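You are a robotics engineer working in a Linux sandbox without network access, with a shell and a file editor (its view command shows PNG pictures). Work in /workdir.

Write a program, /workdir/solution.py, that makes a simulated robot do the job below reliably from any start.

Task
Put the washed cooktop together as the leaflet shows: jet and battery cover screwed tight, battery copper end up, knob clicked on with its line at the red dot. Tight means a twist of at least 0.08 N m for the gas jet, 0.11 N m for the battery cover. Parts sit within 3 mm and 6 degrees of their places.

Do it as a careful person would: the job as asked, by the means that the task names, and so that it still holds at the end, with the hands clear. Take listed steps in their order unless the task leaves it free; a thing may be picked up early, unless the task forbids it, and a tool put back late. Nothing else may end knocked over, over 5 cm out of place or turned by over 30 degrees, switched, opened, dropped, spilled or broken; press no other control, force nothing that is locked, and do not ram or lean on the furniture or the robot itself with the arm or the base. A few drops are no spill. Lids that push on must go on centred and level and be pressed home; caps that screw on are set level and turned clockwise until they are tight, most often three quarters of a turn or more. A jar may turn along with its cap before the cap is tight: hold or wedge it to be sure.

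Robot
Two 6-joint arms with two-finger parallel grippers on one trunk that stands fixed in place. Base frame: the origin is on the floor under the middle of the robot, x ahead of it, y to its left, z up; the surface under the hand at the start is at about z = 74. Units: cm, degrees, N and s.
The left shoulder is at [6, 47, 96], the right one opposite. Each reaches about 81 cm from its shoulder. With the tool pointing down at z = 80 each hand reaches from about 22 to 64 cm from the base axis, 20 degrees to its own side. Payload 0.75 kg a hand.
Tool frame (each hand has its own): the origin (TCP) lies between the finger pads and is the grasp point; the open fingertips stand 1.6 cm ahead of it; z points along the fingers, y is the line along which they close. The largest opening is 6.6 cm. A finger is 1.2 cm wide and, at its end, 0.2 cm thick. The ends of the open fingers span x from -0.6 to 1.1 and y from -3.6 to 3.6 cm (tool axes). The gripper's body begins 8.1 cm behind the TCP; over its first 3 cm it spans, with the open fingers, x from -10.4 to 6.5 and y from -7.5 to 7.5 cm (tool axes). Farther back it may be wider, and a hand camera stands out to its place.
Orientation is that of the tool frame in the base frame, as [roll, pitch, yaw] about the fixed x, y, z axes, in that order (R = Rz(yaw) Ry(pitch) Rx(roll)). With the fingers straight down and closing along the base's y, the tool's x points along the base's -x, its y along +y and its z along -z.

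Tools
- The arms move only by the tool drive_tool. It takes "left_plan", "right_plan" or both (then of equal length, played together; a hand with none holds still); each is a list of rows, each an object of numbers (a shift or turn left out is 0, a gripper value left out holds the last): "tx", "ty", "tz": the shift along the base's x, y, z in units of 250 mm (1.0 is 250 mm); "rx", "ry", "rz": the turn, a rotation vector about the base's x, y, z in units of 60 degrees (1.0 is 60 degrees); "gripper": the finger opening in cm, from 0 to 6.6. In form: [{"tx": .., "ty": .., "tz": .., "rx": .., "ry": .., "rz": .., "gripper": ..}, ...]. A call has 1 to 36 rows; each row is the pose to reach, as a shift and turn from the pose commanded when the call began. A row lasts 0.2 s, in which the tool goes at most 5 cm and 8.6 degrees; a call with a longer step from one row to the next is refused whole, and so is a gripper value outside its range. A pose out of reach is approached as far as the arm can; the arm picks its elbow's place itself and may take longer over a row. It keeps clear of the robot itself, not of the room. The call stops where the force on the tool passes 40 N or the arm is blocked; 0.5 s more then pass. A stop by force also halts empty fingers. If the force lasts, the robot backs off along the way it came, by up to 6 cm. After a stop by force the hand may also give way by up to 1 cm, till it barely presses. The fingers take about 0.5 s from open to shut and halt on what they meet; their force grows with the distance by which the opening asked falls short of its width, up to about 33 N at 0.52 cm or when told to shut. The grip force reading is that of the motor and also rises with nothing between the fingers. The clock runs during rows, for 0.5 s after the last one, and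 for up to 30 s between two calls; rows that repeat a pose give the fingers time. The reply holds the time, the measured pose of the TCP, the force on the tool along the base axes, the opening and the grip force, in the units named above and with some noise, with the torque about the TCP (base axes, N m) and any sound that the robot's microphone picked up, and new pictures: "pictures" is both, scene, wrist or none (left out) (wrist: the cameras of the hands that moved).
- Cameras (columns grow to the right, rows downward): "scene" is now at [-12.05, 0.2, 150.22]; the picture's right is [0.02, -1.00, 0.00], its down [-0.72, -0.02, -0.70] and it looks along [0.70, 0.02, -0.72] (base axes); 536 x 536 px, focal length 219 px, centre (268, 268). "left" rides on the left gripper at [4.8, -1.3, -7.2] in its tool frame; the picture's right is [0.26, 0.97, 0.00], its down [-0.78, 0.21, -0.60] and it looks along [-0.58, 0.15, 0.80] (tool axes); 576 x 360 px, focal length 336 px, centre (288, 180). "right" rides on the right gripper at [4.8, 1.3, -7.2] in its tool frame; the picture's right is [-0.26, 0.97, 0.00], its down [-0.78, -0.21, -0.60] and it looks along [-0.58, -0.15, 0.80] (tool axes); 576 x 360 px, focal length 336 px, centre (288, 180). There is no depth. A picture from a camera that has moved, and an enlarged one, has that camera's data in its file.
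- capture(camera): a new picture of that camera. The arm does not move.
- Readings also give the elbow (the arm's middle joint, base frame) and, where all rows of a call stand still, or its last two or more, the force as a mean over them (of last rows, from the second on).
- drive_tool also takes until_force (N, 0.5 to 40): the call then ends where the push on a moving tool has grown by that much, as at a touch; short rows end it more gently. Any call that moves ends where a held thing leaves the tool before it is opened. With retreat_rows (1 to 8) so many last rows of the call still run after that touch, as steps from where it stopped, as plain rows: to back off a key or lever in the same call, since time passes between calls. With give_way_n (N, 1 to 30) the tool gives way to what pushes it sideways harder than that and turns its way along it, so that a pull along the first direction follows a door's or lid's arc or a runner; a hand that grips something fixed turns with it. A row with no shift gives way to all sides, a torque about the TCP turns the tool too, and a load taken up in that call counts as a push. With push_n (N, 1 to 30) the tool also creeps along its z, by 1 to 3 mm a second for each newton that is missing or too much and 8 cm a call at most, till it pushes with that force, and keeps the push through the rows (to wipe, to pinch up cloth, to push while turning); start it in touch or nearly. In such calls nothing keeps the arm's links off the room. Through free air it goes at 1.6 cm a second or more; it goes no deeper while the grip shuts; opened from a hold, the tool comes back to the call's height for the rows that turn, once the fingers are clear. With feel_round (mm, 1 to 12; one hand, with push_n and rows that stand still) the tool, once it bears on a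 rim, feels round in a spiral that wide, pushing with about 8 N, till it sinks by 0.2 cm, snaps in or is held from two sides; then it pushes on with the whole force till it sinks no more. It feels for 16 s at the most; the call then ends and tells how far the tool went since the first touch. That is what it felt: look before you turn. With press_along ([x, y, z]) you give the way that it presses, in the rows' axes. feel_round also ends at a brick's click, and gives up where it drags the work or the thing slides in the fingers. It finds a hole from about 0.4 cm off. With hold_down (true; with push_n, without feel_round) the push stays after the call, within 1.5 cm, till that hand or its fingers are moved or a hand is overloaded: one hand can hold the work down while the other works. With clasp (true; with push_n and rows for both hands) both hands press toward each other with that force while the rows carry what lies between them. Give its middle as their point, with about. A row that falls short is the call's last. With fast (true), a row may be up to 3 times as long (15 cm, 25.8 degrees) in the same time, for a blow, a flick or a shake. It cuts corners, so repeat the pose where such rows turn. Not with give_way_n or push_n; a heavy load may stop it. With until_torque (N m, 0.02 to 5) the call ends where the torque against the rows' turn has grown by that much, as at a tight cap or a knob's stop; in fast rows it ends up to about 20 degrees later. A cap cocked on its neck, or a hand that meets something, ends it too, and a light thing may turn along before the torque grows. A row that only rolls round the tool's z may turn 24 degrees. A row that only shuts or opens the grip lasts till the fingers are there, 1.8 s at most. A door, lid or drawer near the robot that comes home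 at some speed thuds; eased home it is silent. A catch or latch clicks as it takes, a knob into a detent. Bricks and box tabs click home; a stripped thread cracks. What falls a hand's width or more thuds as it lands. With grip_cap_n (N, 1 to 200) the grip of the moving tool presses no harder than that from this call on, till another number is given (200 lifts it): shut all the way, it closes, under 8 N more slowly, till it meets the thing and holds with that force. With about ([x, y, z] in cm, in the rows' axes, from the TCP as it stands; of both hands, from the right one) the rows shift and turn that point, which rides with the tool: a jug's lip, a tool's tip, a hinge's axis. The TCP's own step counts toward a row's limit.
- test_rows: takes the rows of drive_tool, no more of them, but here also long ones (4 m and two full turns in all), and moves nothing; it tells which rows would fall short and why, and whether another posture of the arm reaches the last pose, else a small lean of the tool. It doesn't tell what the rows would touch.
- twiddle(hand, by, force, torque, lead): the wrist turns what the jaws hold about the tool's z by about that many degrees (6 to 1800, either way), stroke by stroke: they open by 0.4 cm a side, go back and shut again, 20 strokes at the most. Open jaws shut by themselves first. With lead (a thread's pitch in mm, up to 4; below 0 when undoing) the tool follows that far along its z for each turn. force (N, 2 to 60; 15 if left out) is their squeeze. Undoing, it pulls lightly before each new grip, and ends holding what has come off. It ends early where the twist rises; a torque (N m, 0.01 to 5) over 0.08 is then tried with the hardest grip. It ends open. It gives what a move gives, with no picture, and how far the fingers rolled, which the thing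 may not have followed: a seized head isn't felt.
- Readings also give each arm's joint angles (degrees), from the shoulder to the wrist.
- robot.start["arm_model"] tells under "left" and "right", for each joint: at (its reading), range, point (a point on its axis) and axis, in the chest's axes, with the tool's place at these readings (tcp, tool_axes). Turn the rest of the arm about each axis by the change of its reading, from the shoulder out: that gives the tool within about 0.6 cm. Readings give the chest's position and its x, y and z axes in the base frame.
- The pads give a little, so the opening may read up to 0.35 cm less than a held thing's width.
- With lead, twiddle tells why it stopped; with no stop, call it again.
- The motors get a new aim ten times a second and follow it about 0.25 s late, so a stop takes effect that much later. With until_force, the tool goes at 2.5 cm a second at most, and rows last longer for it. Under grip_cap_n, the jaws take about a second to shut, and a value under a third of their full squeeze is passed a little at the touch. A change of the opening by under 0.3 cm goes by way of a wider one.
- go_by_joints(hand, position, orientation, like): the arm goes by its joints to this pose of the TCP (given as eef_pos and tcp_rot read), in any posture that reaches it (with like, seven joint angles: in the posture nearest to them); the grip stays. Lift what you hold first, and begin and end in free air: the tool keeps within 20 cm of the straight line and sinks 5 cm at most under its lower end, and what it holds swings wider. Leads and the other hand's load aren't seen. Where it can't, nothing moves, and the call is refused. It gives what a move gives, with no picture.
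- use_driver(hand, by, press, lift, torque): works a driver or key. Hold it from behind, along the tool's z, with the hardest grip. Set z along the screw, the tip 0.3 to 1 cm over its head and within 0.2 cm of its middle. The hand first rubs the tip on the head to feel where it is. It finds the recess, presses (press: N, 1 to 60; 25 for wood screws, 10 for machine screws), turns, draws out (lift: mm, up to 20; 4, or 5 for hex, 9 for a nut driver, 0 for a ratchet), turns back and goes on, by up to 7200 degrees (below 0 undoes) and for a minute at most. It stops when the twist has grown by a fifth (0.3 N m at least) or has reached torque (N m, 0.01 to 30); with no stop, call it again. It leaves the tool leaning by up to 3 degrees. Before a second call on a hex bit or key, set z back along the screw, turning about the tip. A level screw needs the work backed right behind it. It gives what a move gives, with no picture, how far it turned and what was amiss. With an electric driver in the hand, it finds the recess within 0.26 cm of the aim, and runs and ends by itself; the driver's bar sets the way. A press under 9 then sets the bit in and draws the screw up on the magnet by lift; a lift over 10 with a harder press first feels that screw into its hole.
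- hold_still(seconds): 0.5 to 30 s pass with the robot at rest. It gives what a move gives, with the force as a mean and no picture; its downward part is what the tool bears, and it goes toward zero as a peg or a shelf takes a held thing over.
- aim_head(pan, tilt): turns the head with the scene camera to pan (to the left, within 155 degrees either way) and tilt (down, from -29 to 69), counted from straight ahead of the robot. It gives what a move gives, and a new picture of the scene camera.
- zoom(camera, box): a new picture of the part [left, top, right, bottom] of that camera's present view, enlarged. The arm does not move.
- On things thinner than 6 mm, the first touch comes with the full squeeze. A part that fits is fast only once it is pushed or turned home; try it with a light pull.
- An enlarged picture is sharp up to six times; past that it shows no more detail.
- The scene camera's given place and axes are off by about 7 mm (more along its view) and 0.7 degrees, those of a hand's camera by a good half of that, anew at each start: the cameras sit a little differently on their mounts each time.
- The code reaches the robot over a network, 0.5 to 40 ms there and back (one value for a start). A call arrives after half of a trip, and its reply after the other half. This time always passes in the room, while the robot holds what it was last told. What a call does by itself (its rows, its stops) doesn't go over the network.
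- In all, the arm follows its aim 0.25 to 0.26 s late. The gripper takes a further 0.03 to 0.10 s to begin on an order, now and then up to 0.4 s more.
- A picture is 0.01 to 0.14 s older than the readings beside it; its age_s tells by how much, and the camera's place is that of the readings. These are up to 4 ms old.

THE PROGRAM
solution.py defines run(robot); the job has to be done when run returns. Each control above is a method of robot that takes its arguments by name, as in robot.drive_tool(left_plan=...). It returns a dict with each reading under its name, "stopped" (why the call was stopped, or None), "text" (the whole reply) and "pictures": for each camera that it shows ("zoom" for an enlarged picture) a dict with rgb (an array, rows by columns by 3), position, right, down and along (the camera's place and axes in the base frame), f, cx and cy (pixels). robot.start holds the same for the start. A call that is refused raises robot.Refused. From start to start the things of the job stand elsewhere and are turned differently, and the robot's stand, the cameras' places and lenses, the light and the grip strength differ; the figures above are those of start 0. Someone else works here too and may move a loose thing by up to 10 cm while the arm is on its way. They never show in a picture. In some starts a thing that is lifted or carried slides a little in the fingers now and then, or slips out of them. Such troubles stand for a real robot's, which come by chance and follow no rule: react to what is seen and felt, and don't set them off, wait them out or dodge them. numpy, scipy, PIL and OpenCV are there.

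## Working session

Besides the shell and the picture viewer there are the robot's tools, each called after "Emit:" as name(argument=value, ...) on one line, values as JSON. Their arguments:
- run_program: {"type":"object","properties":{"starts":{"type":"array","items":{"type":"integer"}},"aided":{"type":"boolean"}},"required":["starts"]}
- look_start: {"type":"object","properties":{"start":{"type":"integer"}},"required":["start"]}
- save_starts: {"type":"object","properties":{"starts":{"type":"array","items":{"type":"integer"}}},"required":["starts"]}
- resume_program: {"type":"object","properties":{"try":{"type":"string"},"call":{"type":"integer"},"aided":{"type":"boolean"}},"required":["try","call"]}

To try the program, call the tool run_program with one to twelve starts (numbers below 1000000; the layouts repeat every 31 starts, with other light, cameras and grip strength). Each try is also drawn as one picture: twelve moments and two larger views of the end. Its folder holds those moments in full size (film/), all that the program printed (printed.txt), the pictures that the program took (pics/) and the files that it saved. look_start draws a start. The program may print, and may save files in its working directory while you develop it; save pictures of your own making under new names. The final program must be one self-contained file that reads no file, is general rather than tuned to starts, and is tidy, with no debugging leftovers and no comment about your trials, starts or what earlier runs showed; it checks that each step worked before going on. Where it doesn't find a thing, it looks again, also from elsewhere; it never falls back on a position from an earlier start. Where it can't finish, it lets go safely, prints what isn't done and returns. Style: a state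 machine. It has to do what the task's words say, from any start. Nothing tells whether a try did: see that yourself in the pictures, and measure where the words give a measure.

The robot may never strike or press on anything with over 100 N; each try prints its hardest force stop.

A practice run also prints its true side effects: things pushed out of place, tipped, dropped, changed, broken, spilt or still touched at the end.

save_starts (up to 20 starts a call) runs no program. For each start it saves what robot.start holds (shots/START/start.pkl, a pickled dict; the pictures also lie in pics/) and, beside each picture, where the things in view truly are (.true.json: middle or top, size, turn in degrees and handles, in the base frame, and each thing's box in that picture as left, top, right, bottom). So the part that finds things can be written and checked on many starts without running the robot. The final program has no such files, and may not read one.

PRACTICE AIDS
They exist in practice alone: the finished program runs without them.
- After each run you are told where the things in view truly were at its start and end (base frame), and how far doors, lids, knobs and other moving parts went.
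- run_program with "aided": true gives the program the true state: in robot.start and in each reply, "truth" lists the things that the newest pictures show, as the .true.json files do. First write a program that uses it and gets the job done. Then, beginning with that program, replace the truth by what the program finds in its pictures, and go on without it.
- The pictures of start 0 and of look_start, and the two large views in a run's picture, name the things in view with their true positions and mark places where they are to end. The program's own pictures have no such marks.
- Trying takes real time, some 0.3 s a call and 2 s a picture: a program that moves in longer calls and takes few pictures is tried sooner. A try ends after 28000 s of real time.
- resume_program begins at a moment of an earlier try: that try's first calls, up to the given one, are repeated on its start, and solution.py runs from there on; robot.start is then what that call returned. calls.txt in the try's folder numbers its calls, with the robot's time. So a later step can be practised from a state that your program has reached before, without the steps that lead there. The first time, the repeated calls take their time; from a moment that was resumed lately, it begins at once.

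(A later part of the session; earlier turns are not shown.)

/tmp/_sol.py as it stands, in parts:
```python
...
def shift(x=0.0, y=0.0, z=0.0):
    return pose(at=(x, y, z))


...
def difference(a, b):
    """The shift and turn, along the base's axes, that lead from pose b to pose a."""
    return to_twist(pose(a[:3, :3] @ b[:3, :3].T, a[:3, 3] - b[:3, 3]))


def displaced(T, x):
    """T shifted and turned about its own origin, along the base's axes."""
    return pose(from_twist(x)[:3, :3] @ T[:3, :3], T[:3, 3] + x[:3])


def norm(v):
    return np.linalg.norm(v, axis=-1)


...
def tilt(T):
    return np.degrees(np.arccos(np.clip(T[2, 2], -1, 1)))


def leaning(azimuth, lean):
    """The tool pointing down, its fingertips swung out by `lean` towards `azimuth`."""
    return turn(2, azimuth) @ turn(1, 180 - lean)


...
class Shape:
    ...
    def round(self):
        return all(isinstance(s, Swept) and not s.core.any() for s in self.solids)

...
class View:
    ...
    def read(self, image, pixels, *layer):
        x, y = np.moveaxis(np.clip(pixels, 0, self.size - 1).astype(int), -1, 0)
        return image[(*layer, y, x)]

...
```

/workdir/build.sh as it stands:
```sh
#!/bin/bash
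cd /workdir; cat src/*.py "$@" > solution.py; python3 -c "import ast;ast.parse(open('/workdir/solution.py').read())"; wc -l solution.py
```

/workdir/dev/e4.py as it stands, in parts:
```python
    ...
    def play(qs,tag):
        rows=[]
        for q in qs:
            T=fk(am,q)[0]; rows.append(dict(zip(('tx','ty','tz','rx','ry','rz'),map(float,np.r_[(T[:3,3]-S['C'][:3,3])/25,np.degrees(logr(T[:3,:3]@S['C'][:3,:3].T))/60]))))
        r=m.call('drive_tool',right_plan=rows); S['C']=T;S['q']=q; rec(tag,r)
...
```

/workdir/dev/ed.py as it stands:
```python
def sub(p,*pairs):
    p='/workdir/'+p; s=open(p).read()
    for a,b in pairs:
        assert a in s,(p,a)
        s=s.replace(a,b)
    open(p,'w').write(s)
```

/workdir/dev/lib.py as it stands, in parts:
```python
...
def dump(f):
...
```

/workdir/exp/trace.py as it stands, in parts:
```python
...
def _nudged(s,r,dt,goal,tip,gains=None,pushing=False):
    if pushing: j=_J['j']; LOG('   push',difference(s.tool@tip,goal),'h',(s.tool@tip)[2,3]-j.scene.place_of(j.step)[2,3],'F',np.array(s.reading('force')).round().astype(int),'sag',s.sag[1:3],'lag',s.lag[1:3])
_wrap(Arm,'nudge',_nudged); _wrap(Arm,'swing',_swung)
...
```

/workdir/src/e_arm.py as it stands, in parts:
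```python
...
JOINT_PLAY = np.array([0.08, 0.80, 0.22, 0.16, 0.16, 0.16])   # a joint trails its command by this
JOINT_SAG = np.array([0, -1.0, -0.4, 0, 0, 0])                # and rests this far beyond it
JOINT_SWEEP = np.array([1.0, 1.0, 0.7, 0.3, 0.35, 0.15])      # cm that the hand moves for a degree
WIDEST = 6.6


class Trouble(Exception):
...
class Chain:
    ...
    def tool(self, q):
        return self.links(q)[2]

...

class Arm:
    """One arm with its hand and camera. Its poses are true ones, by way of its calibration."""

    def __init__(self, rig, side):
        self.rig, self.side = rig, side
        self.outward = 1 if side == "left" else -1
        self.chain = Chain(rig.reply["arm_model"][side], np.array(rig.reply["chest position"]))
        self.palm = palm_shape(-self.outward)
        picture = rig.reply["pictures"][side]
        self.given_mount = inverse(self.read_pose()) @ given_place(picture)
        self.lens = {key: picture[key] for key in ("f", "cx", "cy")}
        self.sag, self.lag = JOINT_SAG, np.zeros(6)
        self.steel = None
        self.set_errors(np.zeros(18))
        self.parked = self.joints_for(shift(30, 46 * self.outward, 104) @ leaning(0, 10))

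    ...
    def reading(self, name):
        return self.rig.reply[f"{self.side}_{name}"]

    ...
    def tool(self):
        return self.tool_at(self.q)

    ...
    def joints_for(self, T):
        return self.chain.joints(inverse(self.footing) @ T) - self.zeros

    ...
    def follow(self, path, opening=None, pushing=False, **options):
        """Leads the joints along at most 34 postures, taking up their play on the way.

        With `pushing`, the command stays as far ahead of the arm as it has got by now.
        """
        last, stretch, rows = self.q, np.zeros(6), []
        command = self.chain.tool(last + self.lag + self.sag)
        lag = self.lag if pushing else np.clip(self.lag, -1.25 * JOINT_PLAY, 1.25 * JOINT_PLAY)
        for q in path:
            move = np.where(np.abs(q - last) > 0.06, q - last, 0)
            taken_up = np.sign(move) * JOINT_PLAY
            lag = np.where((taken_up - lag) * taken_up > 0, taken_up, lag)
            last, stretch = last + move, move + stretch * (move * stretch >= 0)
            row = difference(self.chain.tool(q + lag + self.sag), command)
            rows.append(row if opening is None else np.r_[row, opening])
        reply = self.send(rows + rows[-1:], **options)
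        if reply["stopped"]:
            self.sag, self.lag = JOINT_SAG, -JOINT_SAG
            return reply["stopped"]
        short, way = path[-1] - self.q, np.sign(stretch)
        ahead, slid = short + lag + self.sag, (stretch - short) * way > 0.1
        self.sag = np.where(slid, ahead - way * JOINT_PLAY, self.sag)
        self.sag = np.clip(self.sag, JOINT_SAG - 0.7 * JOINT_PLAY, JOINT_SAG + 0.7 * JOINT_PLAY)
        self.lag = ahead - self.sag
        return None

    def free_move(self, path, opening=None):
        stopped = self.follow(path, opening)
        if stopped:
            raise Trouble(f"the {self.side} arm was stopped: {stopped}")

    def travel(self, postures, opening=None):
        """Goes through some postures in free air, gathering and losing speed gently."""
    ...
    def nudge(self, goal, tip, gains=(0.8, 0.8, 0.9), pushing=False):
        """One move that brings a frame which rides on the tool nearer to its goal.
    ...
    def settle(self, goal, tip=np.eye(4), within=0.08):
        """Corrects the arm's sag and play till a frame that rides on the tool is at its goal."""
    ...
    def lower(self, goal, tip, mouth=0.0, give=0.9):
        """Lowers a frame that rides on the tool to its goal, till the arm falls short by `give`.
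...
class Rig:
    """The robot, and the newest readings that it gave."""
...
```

```bash
cd /workdir; grep -v "reg \|search\|sought" runs/018_start7/trace.txt | awk '/CHOOSE battery cover/{f=1} f' | grep -v "grip\|settle" | cut -c1-210 | head -150
```

```text
 381.2 CHOOSE battery cover
 397.1   snap o024_choose_cover.jpg score 0.63 moved [ 0.13 -0.01 -0.01  1.25  0.77 -0.  ] at [35.94 25.98 75.69] tilt 1.5
 397.1 PICK battery cover left str0 pinch0 lean1 az123 cost0.0
 404.8   snap o025_pick_cover.jpg score 0.58 moved [ 0.07 -0.02 -0.01 -0.47 -0.31  0.  ] at [36.   25.98 75.68] tilt 0.93
 425.4 CARRY battery cover
 433.4 ALIGN battery cover left str120 pinch0 lean0 az113 cost0.7
 441.5   snap o026_align_cover.jpg score 0.56 moved [-0.42 -0.04  0.    1.54 -1.73 -0.01] at [38.34  5.67 85.5 ] tilt 1.97
 441.5   snap o027_align_cover.jpg score 0.6 moved [-1.63 -0.24 -0.51 -6.67 45.6   1.11] at [38.31  5.68 85.51] tilt 2.03
 441.5   misplacement [0.28 3.41 2.03]
 450.7 INSERT battery cover
 451.6    push [ 0.16 -0.17  0.08  0.02  0.35 -0.03] h 2.78 F [-5  5  0] sag [-1.56 -0.31] lag [0.7  0.57]
 452.5    push [ 0.31 -0.33 -0.05 -0.32 -0.02 -0.03] h 2.43 F [-2  3  3] sag [-1.56 -0.25] lag [0.67 0.64]
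 453.4    push [ 0.37 -0.21 -0.06  0.01 -0.16 -0.05] h 2.37 F [ 1 -2  2] sag [-1.56 -0.25] lag [0.62 0.63]
 454.3    push [-0.18 -0.09 -0.08  0.73  0.8  -0.09] h 2.29 F [-2  3  0] sag [-1.56 -0.25] lag [0.52 0.63]
 455.2    push [ 0.18 -0.34  0.11 -0.07  0.14  0.24] h 2.1 F [-1  0  4] sag [-1.56 -0.25] lag [0.8  0.85]
 456.2    push [ 0.11 -0.19 -0.07  0.3   0.51 -0.48] h 1.73 F [1 0 4] sag [-1.56 -0.25] lag [0.57 1.1 ]
 457.1    push [ 0.12 -0.2  -0.12  0.29  0.52 -0.4 ] h 1.31 F [-1  0  3] sag [-1.56 -0.25] lag [0.63 1.17]
 458.0    push [ 0.25 -0.12  0.01  0.37  0.03 -0.13] h 1.02 F [ 3 -4  9] sag [-1.56 -0.25] lag [0.92 0.97]
 458.9    push [ 0.29 -0.17  0.32 -0.09  0.25  0.29] h 1.04 F [ 4 -3 13] sag [-1.56 -0.25] lag [1.15 1.16]
 459.8    push [ 0.3  -0.18  0.25 -0.45 -0.02  0.4 ] h 1.04 F [ 8 -8 13] sag [-1.56 -0.25] lag [1.64 0.74]
 460.7    push [ 0.29 -0.17  0.25 -0.35 -0.    0.39] h 1.04 F [-2  3 11] sag [-1.56 -0.25] lag [1.75 1.02]
 461.6    push [ 0.26 -0.14  0.25 -0.   -0.24  0.18] h 1.04 F [-3  4 11] sag [-1.56 -0.25] lag [1.87 1.3 ]
 461.6 TROUBLE the battery cover does not go in
 461.6 RECOVER battery cover
 463.8 CARRY battery cover
 476.9 ALIGN battery cover left str120 pinch0 lean2 az-134 cost0.7
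 485.7   snap o028_align_cover.jpg score 0.58 moved [-0.14 -0.04  0.04 -1.44  0.34  0.02] at [38.67  5.5  85.67] tilt 1.46
 485.7   misplacement [0.42 3.57 1.46]
 493.3   snap o029_align_cover.jpg score 0.61 moved [ 0.01  0.   -0.02  0.8   1.21 -0.01] at [38.95  5.6  85.06] tilt 1.71
 493.3   misplacement [0.45 2.96 1.71]
 500.9   snap o030_align_cover.jpg score 0.61 moved [-0.01 -0.01 -0.01 -0.33  0.35  0.01] at [38.91  5.6  85.05] tilt 1.82
 500.9   misplacement [0.42 2.95 1.82]
 508.4 INSERT battery cover
 509.4    push [ 0.21 -0.06  0.05  1.76  1.34  0.06] h 2.73 F [ 2 -1  2] sag [-1.56 -0.25] lag [0.8  0.31]
 510.3    push [-0.17 -0.07 -0.15  1.77  2.13 -0.85] h 2.58 F [0 0 2] sag [-1.56 -0.25] lag [0.75 0.09]
 511.2    push [ 0.18 -0.41 -0.05  0.89  1.17 -0.34] h 2.53 F [ 1 -1  4] sag [-1.56 -0.25] lag [ 0.78 -0.02]
 512.1    push [ 0.16 -0.28 -0.03  1.3   1.15 -0.35] h 2.5 F [ 3 -2  2] sag [-1.56 -0.25] lag [0.74 0.01]
 513.0    push [-0.04 -0.04 -0.11  2.    1.69  0.03] h 2.39 F [-4  4  2] sag [-1.56 -0.25] lag [0.62 0.  ]
 513.9    push [ 0.23 -0.31 -0.15  1.42  1.17 -0.87] h 1.94 F [-3  3  2] sag [-1.56 -0.25] lag [0.39 0.7 ]
 514.8    push [ 0.14 -0.25 -0.2   1.68  1.32 -0.6 ] h 1.44 F [-2  3  3] sag [-1.56 -0.25] lag [0.54 0.78]
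 515.8    push [ 0.14 -0.24 -0.12  1.66  1.33 -0.22] h 1.02 F [-2  0  6] sag [-1.56 -0.25] lag [0.63 0.86]
 516.7    push [ 0.24 -0.25  0.21  1.4   1.08 -0.32] h 0.93 F [ 4 -5 13] sag [-1.56 -0.25] lag [0.99 0.93]
 517.6    push [ 0.26 -0.26  0.25  1.21  0.95 -0.12] h 0.93 F [ 7 -8 13] sag [-1.56 -0.25] lag [1.23 0.99]
 518.5    push [ 0.27 -0.25  0.26  1.12  0.84  0.17] h 0.94 F [ 8 -9 15] sag [-1.56 -0.25] lag [1.46 1.1 ]
 519.4    push [ 0.25 -0.23  0.25  1.05  0.82 -0.43] h 0.94 F [ 10 -12  14] sag [-1.56 -0.25] lag [1.66 1.23]
 519.4 TROUBLE the battery cover does not go in
 519.4 RECOVER battery cover
 521.5 CARRY battery cover
 536.0 ALIGN battery cover left str120 pinch0 lean0 az-70 cost0.7
 544.0   snap o031_align_cover.jpg score 0.6 moved [-0.01 -0.02  0.03 -0.39  1.28 -0.03] at [38.82  5.5  85.8 ] tilt 1.82
 544.0   misplacement [0.49 3.7  1.82]
 552.8   snap o032_align_cover.jpg score 0.63 moved [-0.01 -0.01 -0.   -0.61  0.48 -0.02] at [38.9   5.46 85.13] tilt 1.74
 552.8   misplacement [0.58 3.03 1.74]
 560.4   snap o033_align_cover.jpg score 0.63 moved [ 0.03 -0.02 -0.03 -0.53 -0.28  0.  ] at [38.99  5.67 84.88] tilt 1.31
 560.4   misplacement [0.51 2.78 1.31]
 567.9 INSERT battery cover
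 568.8    push [ 0.07 -0.01 -0.29 -0.09  0.06 -0.31] h 2.37 F [1 0 4] sag [-1.56 -0.55] lag [ 0.73 -0.18]
 569.8    push [ 0.31 -0.32 -0.4  -0.73 -0.45 -0.06] h 1.67 F [-4  6  2] sag [-1.56 -0.51] lag [0.34 0.22]
 570.7    push [ 0.23 -0.2  -0.19 -0.38 -0.18 -0.07] h 1.18 F [1 1 3] sag [-1.56 -0.45] lag [0.55 0.22]
 571.6    push [ 0.01 -0.   -0.28  0.53  0.3   0.14] h 0.6 F [-1  2  2] sag [-1.56 -0.45] lag [0.31 0.54]
 572.5    push [ 0.08 -0.05  0.01  0.18  0.23 -0.78] h 0.48 F [-4  6 14] sag [-1.56 -0.25] lag [0.87 0.22]
 572.5 START_THREAD battery cover left str120 pinch0 lean0 az-70 cost0.7
 579.7    push [ 0.1  -0.05  0.3   0.1   0.21 -0.  ] h 0.48 F [-8 12 16] sag [-1.56 -0.25] lag [1.12 0.36]
 580.6    push [ 0.11 -0.06  0.24  0.1   0.21 -0.  ] h 0.47 F [-4  6 19] sag [-1.56 -0.25] lag [1.23 0.63]
 581.5    push [ 0.13 -0.06  0.24 -0.16 -0.03 -0.12] h 0.46 F [-2  6 21] sag [-1.56 -0.25] lag [1.63 0.35]
 586.4   swing -120.11 tq [-0.25 -0.45  0.08] F [-7.1  9.5 -4.5] ([50.1, -1.2, 78.3], -90.0, 0) ([38.4, 6.0, 82.5], -100.0, 0)
 593.4 CHECK battery cover
 597.1   snap o034_check_cover.jpg score 0.63 moved [-0.76 -0.14  0.99  1.31  0.77 -0.02] at [38.62  5.89 82.34] tilt 0.76
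 597.1   misplacement [0.06 0.24 0.76]
 597.1 TIGHTEN battery cover
 616.3 TROUBLE the robot refused: row 1 steps farther than a row can; nothing moved
 616.3 RECOVER battery cover
 616.3 CHECK battery cover
 620.3   snap o035_check_cover.jpg score 0.66 moved [-0.2   0.08  0.83  4.47  3.57 -0.11] at [38.63  5.87 82.35] tilt 1.11
 620.3   misplacement [0.07 0.25 1.11]
 620.3 TIGHTEN battery cover
 640.3 TROUBLE the robot refused: row 1 steps farther than a row can; nothing moved
 640.3 RECOVER battery cover
 640.3 CHECK battery cover
 644.1   snap o036_check_cover.jpg score 0.66 moved [-0.08 -0.01  0.62  3.8   2.94 -0.08] at [38.63  5.88 82.31] tilt 0.91
 644.1   misplacement [0.06 0.21 0.91]
 644.1 TIGHTEN battery cover
 667.8   swing -119.95 tq [0.   0.45 0.07] F [ 11.1 -15.4   1.3] ([50.1, -1.2, 78.3], -90.0, 0) ([38.4, 6.0, 82.5], 141.0, 0)
 691.2   swing -119.64 tq [0.14 0.48 0.08] F [ 10.7 -12.5   0.5] ([50.1, -1.2, 78.3], -90.0, 0) ([38.4, 6.0, 82.4], 24.0, 0)
 715.3   swing -120.01 tq [0.17 0.52 0.07] F [  9.6 -14.    0.4] ([50.1, -1.1, 78.3], -90.0, 0) ([38.4, 6.1, 82.3], -95.0, 0)
 739.1   swing -120.19 tq [0.15 0.25 0.09] F [ 10.7 -15.8   0.3] ([50.1, -1.1, 78.3], -90.0, 0) ([38.4, 6.1, 82.3], 145.0, 0)
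 756.0 TROUBLE the robot refused: row 1 steps farther than a row can; nothing moved
 756.0 RECOVER battery cover
 756.0 CHECK battery cover
 760.0   snap o037_check_cover.jpg score 0.65 moved [ 0.08 -0.    0.45  2.89  1.17  0.03] at [38.69  5.89 81.97] tilt 2.02
 760.0   misplacement [ 0.17 -0.12  2.02]
 760.0 TIGHTEN battery cover
 788.2   swing -119.29 tq [0.32 0.52 0.23] F [ 12.2 -16.9   0.2] ([50.1, -1.1, 78.3], -90.0, 0) ([38.3, 6.1, 82.2], 26.0, 0)
 805.9   STOP stopped in row 3 (left hand): the torque grew by the amount asked; the commanded pose is now the measured one
 805.9   swing -10.17 tq [ 0.01  0.33 -0.02] F [ 4.9 -4.3  1.3] ([50.1, -1.1, 78.3], -90.0, 0) ([38.4, 6.1, 82.2], 18.0, 0)
 816.7   STOP stopped in row 3 (left hand): the torque grew by the amount asked; the commanded pose is now the measured one
 816.7   swing -7.12 tq [ 0.15  0.27 -0.28] F [ 10.1 -11.4   4.4] ([50.1, -1.1, 78.3], -90.0, 0) ([38.4, 6.1, 82.2], 19.0, 0)
 819.7 EXTRA 0.3
 825.0   STOP stopped in row 3 (left hand): the torque grew by the amount asked; the commanded pose is now the measured one
 825.0   swing -8.0 tq [ 0.16  0.26 -0.26] F [  9.  -10.7   2.1] ([50.1, -1.1, 78.3], -90.0, 0) ([38.4, 6.1, 82.2], 18.0, 0)
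 828.3 EXTRA 0.45
 832.8   STOP stopped in row 4 (left hand): the torque grew by the amount asked; the commanded pose is now the measured one
 832.8   swing -10.42 tq [ 0.18  0.29 -0.22] F [ 9.2 -9.3  3.7] ([50.1, -1.1, 78.3], -90.0, 0) ([38.4, 6.1, 82.2], 18.0, 0)
 835.7 EXTRA 0.7
 846.2   swing -117.74 tq [0.19 0.11 0.38] F [ 11.4 -15.8  -4.4] ([50.1, -1.1, 78.3], -90.0, 0) ([38.4, 6.1, 82.2], 18.0, 0)
 852.9 EXTRA 3
 862.8   swing -117.92 tq [0.2  0.11 0.39] F [  9.8 -16.   -3.6] ([50.1, -1.1, 78.3], -90.0, 0) ([38.4, 6.1, 82.2], 18.0, 0)
 869.6 CHECK battery cover
 873.3   snap o038_check_cover.jpg score 0.71 moved [-0.27  0.21 -1.14  2.11  1.38 -0.01] at [38.62  5.93 81.9 ] tilt 0.28
 873.3   misplacement [ 0.08 -0.2   0.28]
 873.3 CHOOSE gas jet
 886.1   snap o039_choose_jet.jpg score 0.54 moved [-0.19  0.01 -0.06  0.85  1.15 -0.  ] at [ 56.14 -45.17  75.34] tilt 1.44
 886.1 PICK gas jet right str0 pinch0 lean28 az-44 cost0.4
 898.1   snap o040_pick_jet.jpg score 0.6 moved [ 0.05 -0.06 -0.    0.03 -0.02 -0.  ] at [ 56.19 -45.23  75.34] tilt 1.44
 919.1 CARRY gas jet
 933.7 ALIGN gas jet right str70 pinch0 lean30 az80 cost1.4
 945.1   snap o041_align_jet.jpg score 0.54 moved [-0.1  -0.02 -0.43  6.03  0.85 -0.51] at [52.93 -1.6  82.75] tilt 4.87
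 945.1   snap o042_align_jet.jpg score 0.55 moved [ -0.27  -1.05  -0.83 -41.16   7.1    3.64] at [52.93 -1.6  82.75] tilt 4.98
 945.1   misplacement [0.29 0.96 4.87]
 955.0   snap o043_align_jet.jpg score 0.6 moved [ 0.03 -0.01  0.05 -0.66 -0.78 -0.03] at [53.3  -1.27 83.26] tilt 3.65
 955.0   misplacement [0.5  1.46 3.65]
 963.7   snap o044_align_jet.jpg score 0.62 moved [-0.01 -0.03  0.01  0.29  1.25  0.  ] at [53.2  -1.11 83.24] tilt 0.92
 963.7   misplacement [0.4  1.44 0.92]
 971.2 INSERT gas jet
 972.1    push [ 0.15 -0.   -0.03 -0.58 -1.41  0.1 ] h 1.11 F [18 16 -4] sag [-0.86 -0.55] lag [-0.74 -0.19]
 973.0    push [-0.22 -0.01 -0.14 -0.13 -0.09  0.02] h 0.97 F [13 12 -4] sag [-0.86 -0.55] lag [-0.71 -0.07]
 974.0    push [ 0.31  0.21  0.03  0.86 -1.22 -0.71] h 0.99 F [17 14 -2] sag [-0.86 -0.55] lag [-0.6  -0.23]
 974.9    push [ 0.17  0.16 -0.07  0.87 -1.02 -0.22] h 0.92 F [17 14 -4] sag [-0.86 -0.55] lag [-0.49 -0.71]
 975.8    push [ 0.07  0.03 -0.14  0.74 -0.38 -0.53] h 0.78 F [17 14 -3] sag [-0.86 -0.55] lag [-0.62 -0.75]
 976.7    push [ 0.14  0.43  0.15  0.16 -2.23 -0.49] h 0.62 F [10  7  8] sag [-0.86 -0.55] lag [ 1.09 -0.14]
 977.6    push [ 0.09  0.18 -0.09  0.53 -1.54 -0.74] h 0.24 F [-2  0  3] sag [-0.86 -0.55] lag [ 1.43 -0.74]
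 977.6 START_THREAD gas jet right str70 pinch0 lean30 az80 cost1.4
 982.7    push [ 0.07  0.18  0.31  0.74 -1.29  0.32] h 0.25 F [-3 -2  4] sag [-0.44 -0.55] lag [1.06 0.6 ]
 983.6    push [ 0.09  0.18  0.23  0.45 -1.37 -0.81] h 0.23 F [16 15 10] sag [-0.44 -0.35] lag [1.36 0.22]
 984.5    push [ 0.08  0.18  0.26  0.63 -1.48 -0.55] h 0.24 F [18 18  9] sag [-0.44 -0.55] lag [1.72 0.13]
 988.0   swing -71.18 tq [0.45 0.06 0.09] F [-10.8 -13.1   5.8] ([50.1, -1.2, 78.3], -90.0, 0) ([52.7, -1.2, 82.1], 84.0, 0) ([86.2, -2.3, 87.3], -83.0, 0)
 993.2 CHECK gas jet
 997.0   snap o045_check_jet.jpg score 0.68 moved [-0.15  0.16  0.55 -0.93  3.34 -0.04] at [52.9  -1.22 82.03] tilt 0.7
 997.0   misplacement [0.08 0.23 0.7 ]
 997.0 TIGHTEN gas jet
1021.6   swing -89.9 tq [0.41 0.08 0.12] F [-14.9 -18.    9.8] ([50.1, -1.1, 78.3], -90.0, 0) ([52.7, -1.1, 82.1], -15.0, 0) ([86.2, -2.3, 87.3], -83.0, 0)
1041.2   swing -89.5 tq [0.53 0.08 0.1 ] F [-19.6 -20.8   9.4] ([50.2, -1.1, 78.3], -90.0, 0) ([52.7, -1.1, 82.0], -102.0, 0) ([86.2, -2.3, 87.3], -83.0, 0)
1061.3   swing -89.68 tq [0.57 0.16 0.13] F [-22.  -23.3   6.1] ([50.2, -1.1, 78.3], -90.0, 0) ([52.8, -1.1, 82.0], 166.0, 0) ([86.2, -2.3, 87.3], -83.0, 0)
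1081.4   swing -89.51 tq [0.27 0.09 0.18] F [-18.8 -21.1   6.9] ([50.4, -1.0, 78.3], -90.0, 0) ([52.9, -1.0, 82.0], 82.0, 0) ([86.2, -2.3, 87.3], -83.0, 0)
1082.8   STOP stopped in row 2 (right hand): the held thing left the tool; the commanded pose is now the measured one
1084.4 TROUBLE the robot refused: row 1 steps farther than a row can; nothing moved
1084.4 RECOVER gas jet
1084.4 CHECK gas jet
1088.1   snap o046_check_jet.jpg score 0.0 moved [-0.3 -0.3 -0.6  0.   0.   0. ] at [55.49 -1.98 82.41] tilt 7.4
1088.1   misplacement [2.79 0.62 7.4 ]
```

```bash
cd /workdir && ls exp dev runs/007_start16 runs/008_start16 runs/009_start16 runs/010_start16 runs/013_start4| head -90; head -c 1500 runs/018_start7/calls.txt; grep -c . runs/018_start7/calls.txt
```

```text
dev:
closeups.pkl
cookviews.pkl
data.py
e1.py
e2.py
e3.py
e4.py
e5.py
ed.py
fsets.pkl
g1.py
g2.py
g3.py
g4.py
g5.py
g6.py
g7.py
g8.py
g9.py
kin.py
layout.py
lib.py
mont.py
s1.py
vis0.py

exp:
collect.py
trace.py
x1.py
x2.py

runs/007_start16:
calls.txt
film
film.png
log.pkl
pics
printed.txt
solution.py

runs/008_start16:
calls.txt
film
film.png
pics
printed.txt
solution.py

runs/009_start16:
calls.txt
data.pkl
film
film.png
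pics
printed.txt
solution.py

runs/010_start16:
calls.txt
film
film.png
pics
printed.txt
solution.py

runs/013_start4:
calls.txt
film
film.png
o001_choose_guard.jpg
o001_choose_guard.pkl
o002_pick_guard.jpg
o002_pick_guard.pkl
o003_align_guard.jpg
o003_align_guard.pkl
o004_align_guard.jpg
o004_align_guard.pkl
o005_align_guard.jpg
o005_align_guard.pkl
o006_align_guard.jpg
o006_align_guard.pkl
o007_check_guard.jpg
o007_check_guard.pkl
o008_choose_cup.jpg
o008_choose_cup.pkl
o009_pick_cup.jpg
o009_pick_cup.pkl
o010_align_cup.jpg
1 5.0 s drive_tool
2 7.5 s drive_tool
3 7.5 s zoom
4 13.7 s drive_tool
5 13.7 s capture
6 18.3 s drive_tool
7 18.3 s capture
8 23.5 s drive_tool
9 23.5 s capture
10 31.3 s drive_tool
11 31.3 s capture
12 35.6 s drive_tool
13 35.6 s capture
14 43.2 s drive_tool
15 43.2 s capture
16 47.0 s drive_tool
17 47.0 s capture
18 52.2 s drive_tool
19 52.2 s capture
20 58.2 s drive_tool
21 58.2 s capture
22 64.2 s drive_tool
23 69.5 s drive_tool
24 69.5 s capture
25 75.0 s drive_tool
26 75.0 s capture
27 80.8 s drive_tool
28 80.8 s capture
29 89.3 s drive_tool
30 89.3 s capture
31 94.0 s drive_tool
32 94.0 s capture
33 102.2 s drive_tool
34 102.2 s capture
35 106.3 s drive_tool
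36 106.3 s capture
37 111.6 s drive_tool
38 111.6 s capture
39 118.2 s drive_tool
40 118.2 s capture
41 124.9 s drive_tool
42 125.0 s zoom
43 125.0 s zoom
44 125.0 s zoom
45 125.0 s zoom
46 125.0 s zoom
47 152.2 s drive_tool
48 152.2 s zoom
49 156.7 s drive_tool
50 156.7 s zoom
51 166.4 s drive_tool
52 170.6 s drive_tool
53 171.5 s drive_tool
54 172.4 s drive_tool
55 172.4 s capture
56 173.8 s drive_tool
57 174.7 s drive_tool
58 176.0 s drive_tool
59 176.9 s drive_tool
60 177.8 s drive_tool
61 178.8 s drive_tool
62 179.9 s drive_tool
63 182.6 s drive_tool
64 188.1 s drive_tool
65 189.2 s drive_tool
66 190.1 s drive_tool
67 190.1 s capture
68 195.5 s drive_tool
69 195.5 s zoom
70 198.2 s drive_tool
71 198.2 s zoom
72 200.6 s drive_tool
73 201.5 s drive_tool
74 202.4 s drive_tool
75 203.4 s drive_tool
76 204.3 s dri828
```

```bash
cd /workdir && cat exp/x2.py | head -60; head -c 2500 runs/010_start16/printed.txt; echo; cat dev/s1.py | head -40; grep "push\|settle" runs/018_start0/trace.txt | cut -c1-140 | sed -n 1,45p
```

```text
def run(robot):
    np.set_printoptions(precision=2,suppress=True,linewidth=220)
    rig=Rig(robot); F=open('trace.txt','w')
    for a in rig.arms: a.travel([a.parked])
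    a=rig.right; T=shift(50,-2,92)@leaning(45,25); a.travel([a.joints_for(shift(z=5)@T),a.joints_for(T)])
    C=[a.q+a.lag+JOINT_SAG]; S=[1]
    def step(dq,n=2):
        q0=a.q; row=difference(a.chain.tool(C[0]+dq),a.chain.tool(C[0]))
        if dq[1]: S[0]=np.sign(dq[1])
        dip=difference(a.chain.tool(C[0]+dq-np.eye(6)[1]*.6*S[0]),a.chain.tool(C[0])); C[0]=C[0]+dq
        a.send([dip,row]); return a.q-q0
    for k in range(4): print('zero',step(np.zeros(6)),file=F)
    for j in range(6):
        s=[.1,.3,.2,.15,.15,.15][j]; R=np.array([step(np.eye(6)[j]*s*d) for d in [1]*7+[-1]*10+[1]*(9 if j==1 else 7)])
        print(j,s,R[:,j],'others rms',np.delete(R,j,1).std(0),file=F)
[39.13  0.76 88.92  0.13 91.12 39.03] [39.1, 0.8, 0.0, 88.9, 0.2, 91.1, 38.9] [ 0.  0. -0. -0.  0.  0.]
0 0 lat [2.2 1.4 0.5 1.6 0.5 1.5 1.  0.5 0.3 0.4 0.1 0.7 0.3 0.4] z [ 5. -3. -5. -5.  0.  4.  2. -0. -1.  1.  3.  5.  2.  2.] rot 0.7
0 1 lat [1.5 0.4 0.5 0.4 0.4 0.7 1.6 1.6 0.6 1.7 1.7 1.4 1.3 0.7] z [10. -1. -1. -1. -1. -1. -2. -1.  5.  5.  3. -3. -1.  1.] rot 1.2
0 2 lat [1.1 0.6 0.8 0.8 0.7 0.6 1.3 1.2 1.3 0.4 0.8 0.3 0.3 0.9] z [ 7.  2.  1. -2. -1. -1. -1. -1.  1.  0. -0.  1. -1. -1.] rot 1.3
0 3 lat [1.2 1.2 1.4 0.6 0.7 1.3 1.2 0.3 0.5 0.5 0.6 0.6 0.6 0.7] z [ 7. -0. -1. -2.  0.  1.  0. -1.  0.  0.  1.  0.  1. -0.] rot 0.8
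1 0 lat [0.3 0.5 0.5 0.5 0.8 1.3 0.9 1.4 1.2 2.  1.4 0.9 0.6 1. ] z [ 5.  0. -1. -2. -2. -2. -2. -1.  3.  6.  3.  1.  1.  0.] rot 0.6
1 1 lat [3.7 1.9 0.7 0.4 0.3 0.2 0.4 0.6 0.7 0.6 0.8 1.2 1.1 0.8] z [ 7.  2. -0. -0. -1. -1. -2. -2.  1.  3.  3.  1.  1.  1.] rot 1.1
1 2 lat [1.5 0.3 0.3 0.5 1.3 1.9 2.4 0.8 1.3 0.8 1.3 0.9 0.4 0.9] z [ 3.  0.  0.  0. -1. -1. -2.  1.  2.  1.  0.  0.  0. -0.] rot 1.1
1 3 lat [3.5 2.2 1.4 0.6 0.7 1.5 2.1 0.8 1.  0.6 0.8 2.5 1.7 0.6] z [ 4.  1.  2.  1. -1. -2. -2. -0.  1.  0.  1.  2.  1.  0.] rot 1.1
Traceback (most recent call last):
  File "solution.py", line 134, in run
    big(shift(rng.uniform(-3,0),rng.uniform(-3,0),4)@T); big(shift(z=1)@T); E=[]
    ~~~^^^^^^^^^^^^^^^^^^^^^^^^^^^^^^^^^^^^^^^^^^^^^^^^
  File "solution.py", line 118, in big
    send([difference(ch.fk(q0+(q1-q0)*i/n),T0) for i in range(1,n+1)],'big'); S['lag']=np.sign(q1-q0)*D*np.minimum(1,np.abs(q1-q0)/D/2)
    ~~~~^^^^^^^^^^^^^^^^^^^^^^^^^^^^^^^^^^^^^^^^^^^^^^^^^^^^^^^^^^^^^^^^^^^^
  File "solution.py", line 113, in send
    S['r']=robot.drive_tool(right_plan=[dict(zip(('tx','ty','tz','rx','ry','rz'),map(float,np.r_[x[:3]/25,x[3:]/60]))) for x in xs])
           ~~~~~~~~~~~~~~~~^^^^^^^^^^^^^^^^^^^^^^^^^^^^^^^^^^^^^^^^^^^^^^^^^^^^^^^^^^^^^^^^^^^^^^^^^^^^^^^^^^^^^^^^^^^^^^^^^^^^^^^^^
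Refused: the rows must be a list of 1 to 36 entries

from g4 import *
def ikn(am,T,q):
    for _ in range(20):
        F,ax,pt=fk(am,q,True); e=np.r_[T[:3,3]-F[:3,3],logr(T[:3,:3]@F[:3,:3].T)]
        J=np.vstack([np.cross(ax,F[:3,3]-pt).T,ax.T]); q=q+np.degrees(np.linalg.solve(J,e))
    return q
if __name__=='__main__':
    st,log=pickle.load(open('runs/007_start16/log.pkl','rb')); h='right'; am=st['arm_model'][h]
    C=T_(rpy(st[h+'_tcp_rot']),st[h+'_eef_pos']); qp=np.array(st[h+'_joint angles'])[IDX]; print(C[:3,3],st[h+'_tcp_rot']); t=0
    for nm,k,r in log[:34]:
        if h+'_plan' not in k: continue
        w=k[h+'_plan'][-1]; C=T_(rv(np.radians(60*np.array([w['rx'],w['ry'],w['rz']])))@C[:3,:3],C[:3,3]+25*np.array([w['tx'],w['ty'],w['tz']]))
        q=np.array(r[h+'_joint angles'])[IDX]; qc=ikn(am,C,q)
        print(len(k[h+'_plan']),round(r['time']-t,1),np.array(r[h+'_eef_pos'])-C[:3,3],'lag',qc-q,'dq',q-qp); qp=q; t=r['time']
 228.4   settle right [-0.09  0.09 -0.05  0.48  0.28 -0.19] dt 4.1
 254.9   settle right [-0.11 -0.21  0.28 -3.38  1.68  0.1 ] dt 8.0
 255.9    push [-0.01  0.02 -0.19 -2.99  1.55  0.05] h 4.29 F [0 2 4] sag [-1.56 -0.25] lag [0.49 1.26]
 256.9    push [-0.05 -0.06 -0.32 -3.24  1.71  0.07] h 3.67 F [ 0 -1  3] sag [-1.56 -0.25] lag [0.5  1.22]
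 257.8    push [-0.05 -0.05 -0.18 -3.29  1.63  0.08] h 3.19 F [1 4 4] sag [-1.56 -0.25] lag [0.66 1.13]
 258.7    push [-0.04 -0.05 -0.18 -3.29  1.63  0.11] h 2.71 F [1 3 4] sag [-1.56 -0.25] lag [0.66 1.06]
 259.7    push [-0.11 -0.12 -0.46 -3.83  1.68 -0.42] h 1.94 F [ -7 -14   0] sag [-1.56 -0.25] lag [0.14 1.46]
 260.6    push [-0.14 -0.13 -0.5  -3.79  1.96  0.05] h 1.15 F [ -6 -12   1] sag [-1.56 -0.25] lag [0.37 1.33]
 261.6    push [-0.13 -0.12 -0.21 -3.87  2.02  0.07] h 0.63 F [0 1 6] sag [-1.56 -0.25] lag [0.44 1.63]
 300.9   settle right [-0.03  0.13  0.14 -0.58  1.26 -0.1 ] dt 7.9
 335.6   settle right [-0.09  0.09 -0.01  1.29 -0.39 -0.22] dt 9.1
 337.6   settle right [-0.04  0.03 -0.05  0.16  0.93 -0.72] dt 2.0
 338.5    push [0.02 0.09 0.14 0.01 0.24 0.22] h 1.84 F [-2 -3  3] sag [-1.45 -0.31] lag [0.8  0.42]
 339.5    push [0.06 0.11 0.13 0.11 0.14 0.22] h 1.67 F [2 1 4] sag [-1.38 -0.25] lag [0.8  0.48]
 340.4    push [-0.09 -0.03 -0.13 -0.46  0.27  0.11] h 1.53 F [-3 -5  1] sag [-1.38 -0.25] lag [0.67 0.42]
 341.4    push [-0.08 -0.04 -0.01 -0.45  0.27 -0.09] h 1.52 F [-2 -1  3] sag [-1.38 -0.25] lag [0.68 0.37]
 342.3    push [ 0.14 -0.04 -0.01 -0.18  0.16 -0.03] h 1.52 F [-3 -3  2] sag [-1.38 -0.25] lag [0.66 0.41]
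 343.2    push [ 0.07 -0.17 -0.11 -0.37  0.27  0.01] h 1.4 F [0 1 2] sag [-1.38 -0.25] lag [0.66 0.17]
 344.2    push [-0.02 -0.04 -0.01 -0.46  0.28  0.03] h 1.09 F [-4 -5  3] sag [-1.56 -0.25] lag [0.76 0.55]
 345.1    push [ 0.04  0.03  0.05 -0.07 -0.03 -0.01] h 0.85 F [1 1 4] sag [-1.56 -0.25] lag [0.98 0.34]
 346.1    push [ 0.03  0.03  0.15  0.03 -0.13 -0.01] h 0.7 F [1 1 4] sag [-1.56 -0.25] lag [1.17 0.32]
 347.0    push [ 0.03  0.04 -0.08  0.04 -0.13 -0.09] h 0.37 F [1 1 5] sag [-1.31 -0.25] lag [0.8  0.35]
 348.0    push [ 0.04  0.02  0.07  0.02 -0.13  0.22] h 0.14 F [1 1 5] sag [-1.33 -0.25] lag [0.8  0.52]
 348.9    push [-0.01  0.02  0.2   0.02 -0.13  0.32] h 0.04 F [ 1 -1 10] sag [-1.33 -0.25] lag [0.96 0.63]
 392.9   settle left [ 0.74  0.    0.38 -0.51  0.26  0.15] dt 8.9
 424.5   settle left [ 0.29  0.07 -0.27 -1.99 -0.75 -0.07] dt 9.4
 432.4   settle left [ 0.46  0.08 -0.27 -0.82 -0.47  0.1 ] dt 7.9
 440.3   settle left [ 0.45  0.09 -0.25 -0.78 -0.49 -0.1 ] dt 7.9
 441.3    push [ 0.17  0.05  0.04 -0.66  0.01  0.39] h 2.78 F [-3  6 -1] sag [-1.29 -0.55] lag [ 0.36 -0.64]
 442.2    push [ 0.01 -0.19 -0.26 -0.65 -0.61 -0.17] h 2.23 F [ 0 -1  4] sag [-1.51 -0.55] lag [0.8  0.06]
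 443.2    push [ 0.38 -0.04 -0.08 -1.13 -0.53  0.63] h 1.84 F [ 1 -1  4] sag [-1.45 -0.55] lag [ 0.8  -0.07]
 444.1    push [ 0.16  0.16 -0.1  -0.74 -0.13  0.46] h 1.44 F [ 2 -1  4] sag [-1.45 -0.55] lag [ 0.8  -0.02]
 445.1    push [ 0.06 -0.16 -0.08 -1.13 -0.74  0.08] h 1.06 F [ 2 -3  6] sag [-1.46 -0.55] lag [0.8  0.05]
 446.0    push [ 0.15 -0.25  0.29 -1.37 -0.93 -0.63] h 1.05 F [-1  0 10] sag [-1.46 -0.55] lag [1.03 0.41]
 447.0    push [ 0.2  -0.3   0.21 -1.55 -1.14 -0.43] h 1.02 F [ 3 -6 14] sag [-1.46 -0.37] lag [1.28 0.22]
 447.9    push [ 0.2  -0.29  0.25 -1.73 -0.85  0.06] h 1.01 F [ 3 -3 11] sag [-1.46 -0.37] lag [1.5  0.32]
 448.9    push [ 0.19 -0.26  0.25 -1.62 -0.95  0.26] h 1.01 F [ 1  0 12] sag [-1.46 -0.37] lag [1.74 0.4 ]
 482.3   settle left [ 0.51 -0.02 -0.08 -0.29  0.02  0.25] dt 7.9
 483.2    push [ 0.03  0.18 -0.18  0.23  0.31 -0.04] h 2.45 F [ 0 -2  4] sag [-1.4  -0.55] lag [ 0.94 -0.42]
 484.2    push [ 0.15 -0.14 -0.31 -0.25 -0.11  0.05] h 2.13 F [-2  5  2] sag [-1.4  -0.55] lag [ 0.52 -0.34]
 485.1    push [ 0.13 -0.15 -0.26 -0.34 -0.22 -0.03] h 1.57 F [ 1 -1  4] sag [-1.56 -0.55] lag [ 0.78 -0.03]
 486.1    push [ 0.13 -0.24 -0.21 -0.63 -0.44 -0.12] h 1.06 F [ 3 -3  5] sag [-1.56 -0.55] lag [ 0.68 -0.03]
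 487.0    push [ 0.13 -0.24  0.28 -0.63 -0.44 -0.12] h 1.04 F [ 4 -7 11] sag [-1.56 -0.55] lag [0.99 0.45]
 488.0    push [ 0.14 -0.25  0.24 -0.72 -0.44 -0.03] h 1.03 F [ 3 -3 11] sag [-1.56 -0.55] lag [1.2  0.57]
 488.9    push [ 0.13 -0.24  0.25 -0.72 -0.44 -0.03] h 1.03 F [ 5 -8 14] sag [-1.56 -0.55] lag [1.4  0.72]
```

```bash
cd /workdir && python - <<'E'
exec(open('/workdir/dev/ed.py').read())
s=open('src/e_arm.py').read()
a=s.index('        last, stretch, rows = self.q'); b=s.index('    def free_move(')
s=s[:a]+'''        last, stretch, rows = self.q, np.zeros(6), []
        command = self.chain.tool(last + self.lag)
        lag = self.lag if pushing else np.clip(self.lag, -1.25 * JOINT_PLAY, 1.25 * JOINT_PLAY)
        for q in path:
            move = np.where(np.abs(q - last) > 0.06, q - last, 0)
            lag = taken_up(lag, np.sign(move))
            last, stretch = last + move, move + stretch * (move * stretch >= 0)
            row = difference(self.chain.tool(q + lag), command)
            rows.append(row if opening is None else np.r_[row, opening])
        reply = self.send(rows + rows[-1:], **options)
        short, way = path[-1] - self.q, np.sign(stretch)
        self.lag = taken_up(short + lag, way * ((stretch - short) * way > SLID))
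        if reply["stopped"] or not pushing:
            self.lag = np.clip(self.lag, -1.25 * JOINT_PLAY, 1.25 * JOINT_PLAY)
        return reply["stopped"]

'''+s[b:]
open('src/e_arm.py','w').write(s)
sub('src/e_arm.py',('self.sag, self.lag = JOINT_SAG, np.zeros(6)','self.lag = np.zeros(6)'),
('chain.tool(last + self.lag)','chain.tool(last + self.lag + JOINT_SAG)'),('chain.tool(q + lag), command','chain.tool(q + lag + JOINT_SAG), command'),
('WIDEST = 6.6\n','WIDEST = 6.6\nSLID = 0.1\n'),
('class Arm:','''def taken_up(lag, ways):
    """The lags of joints that turn in some directions: at least their play."""
    return np.where((ways * JOINT_PLAY - lag) * ways > 0, ways * JOINT_PLAY, lag)


class Arm:'''))
sub('exp/trace.py',(",'sag',s.sag[1:3],'lag',s.lag[1:3])",",'lag',s.lag[1:3])"))
E
cat > exp/x2.py <<'E'
import pickle
def run(robot):
    global SLID
    np.set_printoptions(precision=2,suppress=True,linewidth=220)
    rig=Rig(robot); F=open('trace.txt','w'); RAW=[]; rng=np.random.default_rng(int(abs(rig.left.q[0])*1000))
    send=Arm.send
    def logged(s,rows,**k):
        r=send(s,rows,**k); RAW.append((s.side,np.array(rows),s.q,s.reading('force'),s.reading('ft_torque'),r['time'],TAG[0])); return r
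    TAG=['']; Arm.send=logged; RAW.append((rig.left.q,rig.right.q))
    for a in rig.arms: a.travel([a.parked])
    for a,T in [(rig.right,shift(47,-2,90)@leaning(55,30)),(rig.right,shift(32,5,90)@leaning(61,6)),(rig.left,shift(38,6,90)@leaning(-52,0)),(rig.left,shift(55,0,90)@leaning(-45,42))]:
        for v in rng.permutation([0,1,0,1]):
            SLID=(1e9,.1)[v]; tip=shift(z=2.5); G=shift(*rng.uniform(-1,1,3))@T
            TAG[0]='travel'; a.travel([a.joints_for(shift(-3,3*a.outward,8)@G),a.joints_for(shift(z=3.8)@G)]); TAG[0]='settle'; a.settle(shift(z=2.6)@G,within=.3)
            G=displaced(G,rng.normal(0,1,6)*(.2,.2,.1,1,1,1))@tip; t=rig.reply['time']
            a.settle(shift(z=2)@G,tip,.08); e=difference(a.tool@tip,shift(z=2)@G); t=rig.reply['time']-t
            E=[]; nudge=a.nudge
            def ln(*x,**k): nudge(*x,**k); E.append(difference(a.tool@tip,G))
            a.nudge=ln; TAG[0]='lower'; a.lower(G,tip,1.3); del a.nudge; E=np.array(E)
            print(a.side[0],int(180-tilt(T)),'v',v,'settle %.1fs %.2f %.1f'%(t,norm(e[:2]),norm(e[3:])),'lat',(norm(E[:,:2])*100).astype(int),'z',(E[:,2]*10).round().astype(int),'rot %.1f'%norm(E[:,3:]).max(),file=F,flush=True)
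        if a is rig.right and T[0,3]<40: TAG[0]='travel'; a.travel([a.q+(0,-8,0,0,0,0),a.parked])
    pickle.dump(RAW,open('raw.pkl','wb'))
E
./build.sh exp/x2.py
```

```text
2051 solution.py
```

Emit:
run_program(starts=[0,7], aided=true)

```text
start 0: the program ran to its end; ended at 235 s after 201 calls; force stops 0; side effects: none; picture: runs/019_start0/film.png
truly, at the start (base frame, cm): single-burner cooktop middle [43.1, -1.6, 78.3], turned -91.0 degrees; drip guard middle [45.6, 34.5, 75.2], turned -90.0 degrees; burner cup middle [30.0, 16.5, 76.3], turned 104.0 degrees; flame ring middle [40.2, 21.4, 75.1], turned 156.0 degrees; burner crown middle [27.9, 26.6, 75.9], turned -22.0 degrees; burner cap middle [47.6, -25.3, 75.4], turned -48.0 degrees; pan support finger middle [29.1, -25.1, 78.6], turned -90.0 degrees; pan support finger middle [35.1, -25.2, 78.6], turned -90.0 degrees; pan support finger middle [41.1, -25.2, 78.6], turned -90.0 degrees; pan support finger middle [29.1, -38.1, 78.6], turned -90.0 degrees; pan support finger middle [35.1, -38.1, 78.6], turned -90.0 degrees; igniter battery middle [39.6, -44.3, 76.9], turned -166.0 degrees; gas jet middle [45.4, -43.9, 75.4], turned 144.0 degrees; battery cover middle [48.9, 48.2, 75.3], turned -178.0 degrees; gas knob middle [48.3, -33.1, 75.8], turned -31.0 degrees; cream parts tray middle [39.6, -32.0, 75.7], turned -90.0 degrees
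truly, at the end (base frame, cm): single-burner cooktop middle [43.1, -1.6, 78.3], turned -91.0 degrees; drip guard middle [45.6, 34.5, 75.2], turned -90.0 degrees; burner cup middle [30.0, 16.5, 76.3], turned 104.0 degrees; flame ring middle [40.2, 21.4, 75.1], turned 156.0 degrees; burner crown middle [27.9, 26.6, 75.9], turned -22.0 degrees; burner cap middle [47.6, -25.3, 75.4], turned -48.0 degrees; pan support finger middle [29.1, -25.1, 78.6], turned -90.0 degrees; pan support finger middle [35.1, -25.2, 78.6], turned -90.0 degrees; pan support finger middle [41.1, -25.2, 78.6], turned -90.0 degrees; pan support finger middle [29.1, -38.1, 78.6], turned -90.0 degrees; pan support finger middle [35.1, -38.1, 78.6], turned -90.0 degrees; igniter battery middle [39.6, -44.3, 76.9], turned -166.0 degrees; gas jet middle [45.4, -43.9, 75.4], turned 144.0 degrees; battery cover middle [48.9, 48.2, 75.3], turned -178.0 degrees; gas knob middle [48.3, -33.1, 75.8], turned -31.0 degrees; cooktop leaflet middle [75.8, 2.0, 87.3], turned -79.0 degrees

start 7: the program ran to its end; ended at 243 s after 216 calls; force stops 0; side effects: none; picture: runs/019_start7/film.png
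truly, at the start (base frame, cm): single-burner cooktop middle [50.1, -1.2, 78.3], turned -90.0 degrees; drip guard middle [55.6, 34.5, 75.2], turned -90.0 degrees; burner cup middle [49.4, 21.9, 76.3], turned -120.0 degrees; flame ring middle [58.2, 21.6, 75.1], turned 14.0 degrees; burner crown middle [43.8, 34.3, 75.9], turned 44.0 degrees; burner cap middle [69.6, -45.6, 74.9], turned 40.0 degrees; pan support finger middle [39.1, -25.1, 78.6], turned -90.0 degrees; pan support finger middle [45.1, -25.1, 78.6], turned -90.0 degrees; pan support finger middle [51.1, -25.1, 78.6], turned -90.0 degrees; pan support finger middle [39.1, -38.1, 78.6], turned -90.0 degrees; pan support finger middle [45.1, -38.1, 78.6], turned -90.0 degrees; igniter battery middle [50.8, -37.2, 76.9], turned -147.0 degrees; gas jet middle [56.1, -45.0, 75.4], turned 41.0 degrees; battery cover middle [35.6, 26.1, 75.7], turned -20.0 degrees; gas knob middle [56.6, -32.5, 75.8], turned 109.0 degrees; cream parts tray middle [49.6, -32.0, 75.7], turned -90.0 degrees
truly, at the end (base frame, cm): single-burner cooktop middle [50.1, -1.2, 78.3], turned -90.0 degrees; drip guard middle [55.6, 34.5, 75.2], turned -90.0 degrees; burner cup middle [49.4, 21.9, 76.3], turned -120.0 degrees; flame ring middle [58.2, 21.6, 75.1], turned 14.0 degrees; burner crown middle [43.8, 34.3, 75.9], turned 44.0 degrees; burner cap middle [69.6, -45.6, 74.9], turned 40.0 degrees; pan support finger middle [39.1, -25.1, 78.6], turned -90.0 degrees; pan support finger middle [45.1, -25.1, 78.6], turned -90.0 degrees; pan support finger middle [51.1, -25.1, 78.6], turned -90.0 degrees; pan support finger middle [39.1, -38.1, 78.6], turned -90.0 degrees; pan support finger middle [45.1, -38.1, 78.6], turned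 -90.0 degrees; igniter battery middle [50.8, -37.2, 76.9], turned -147.0 degrees; gas jet middle [56.1, -45.0, 75.4], turned 41.0 degrees; battery cover middle [35.6, 26.1, 75.7], turned -20.0 degrees; gas knob middle [56.6, -32.5, 75.8], turned 109.0 degrees; cooktop leaflet middle [86.2, -2.3, 87.3], turned -83.0 degrees
```

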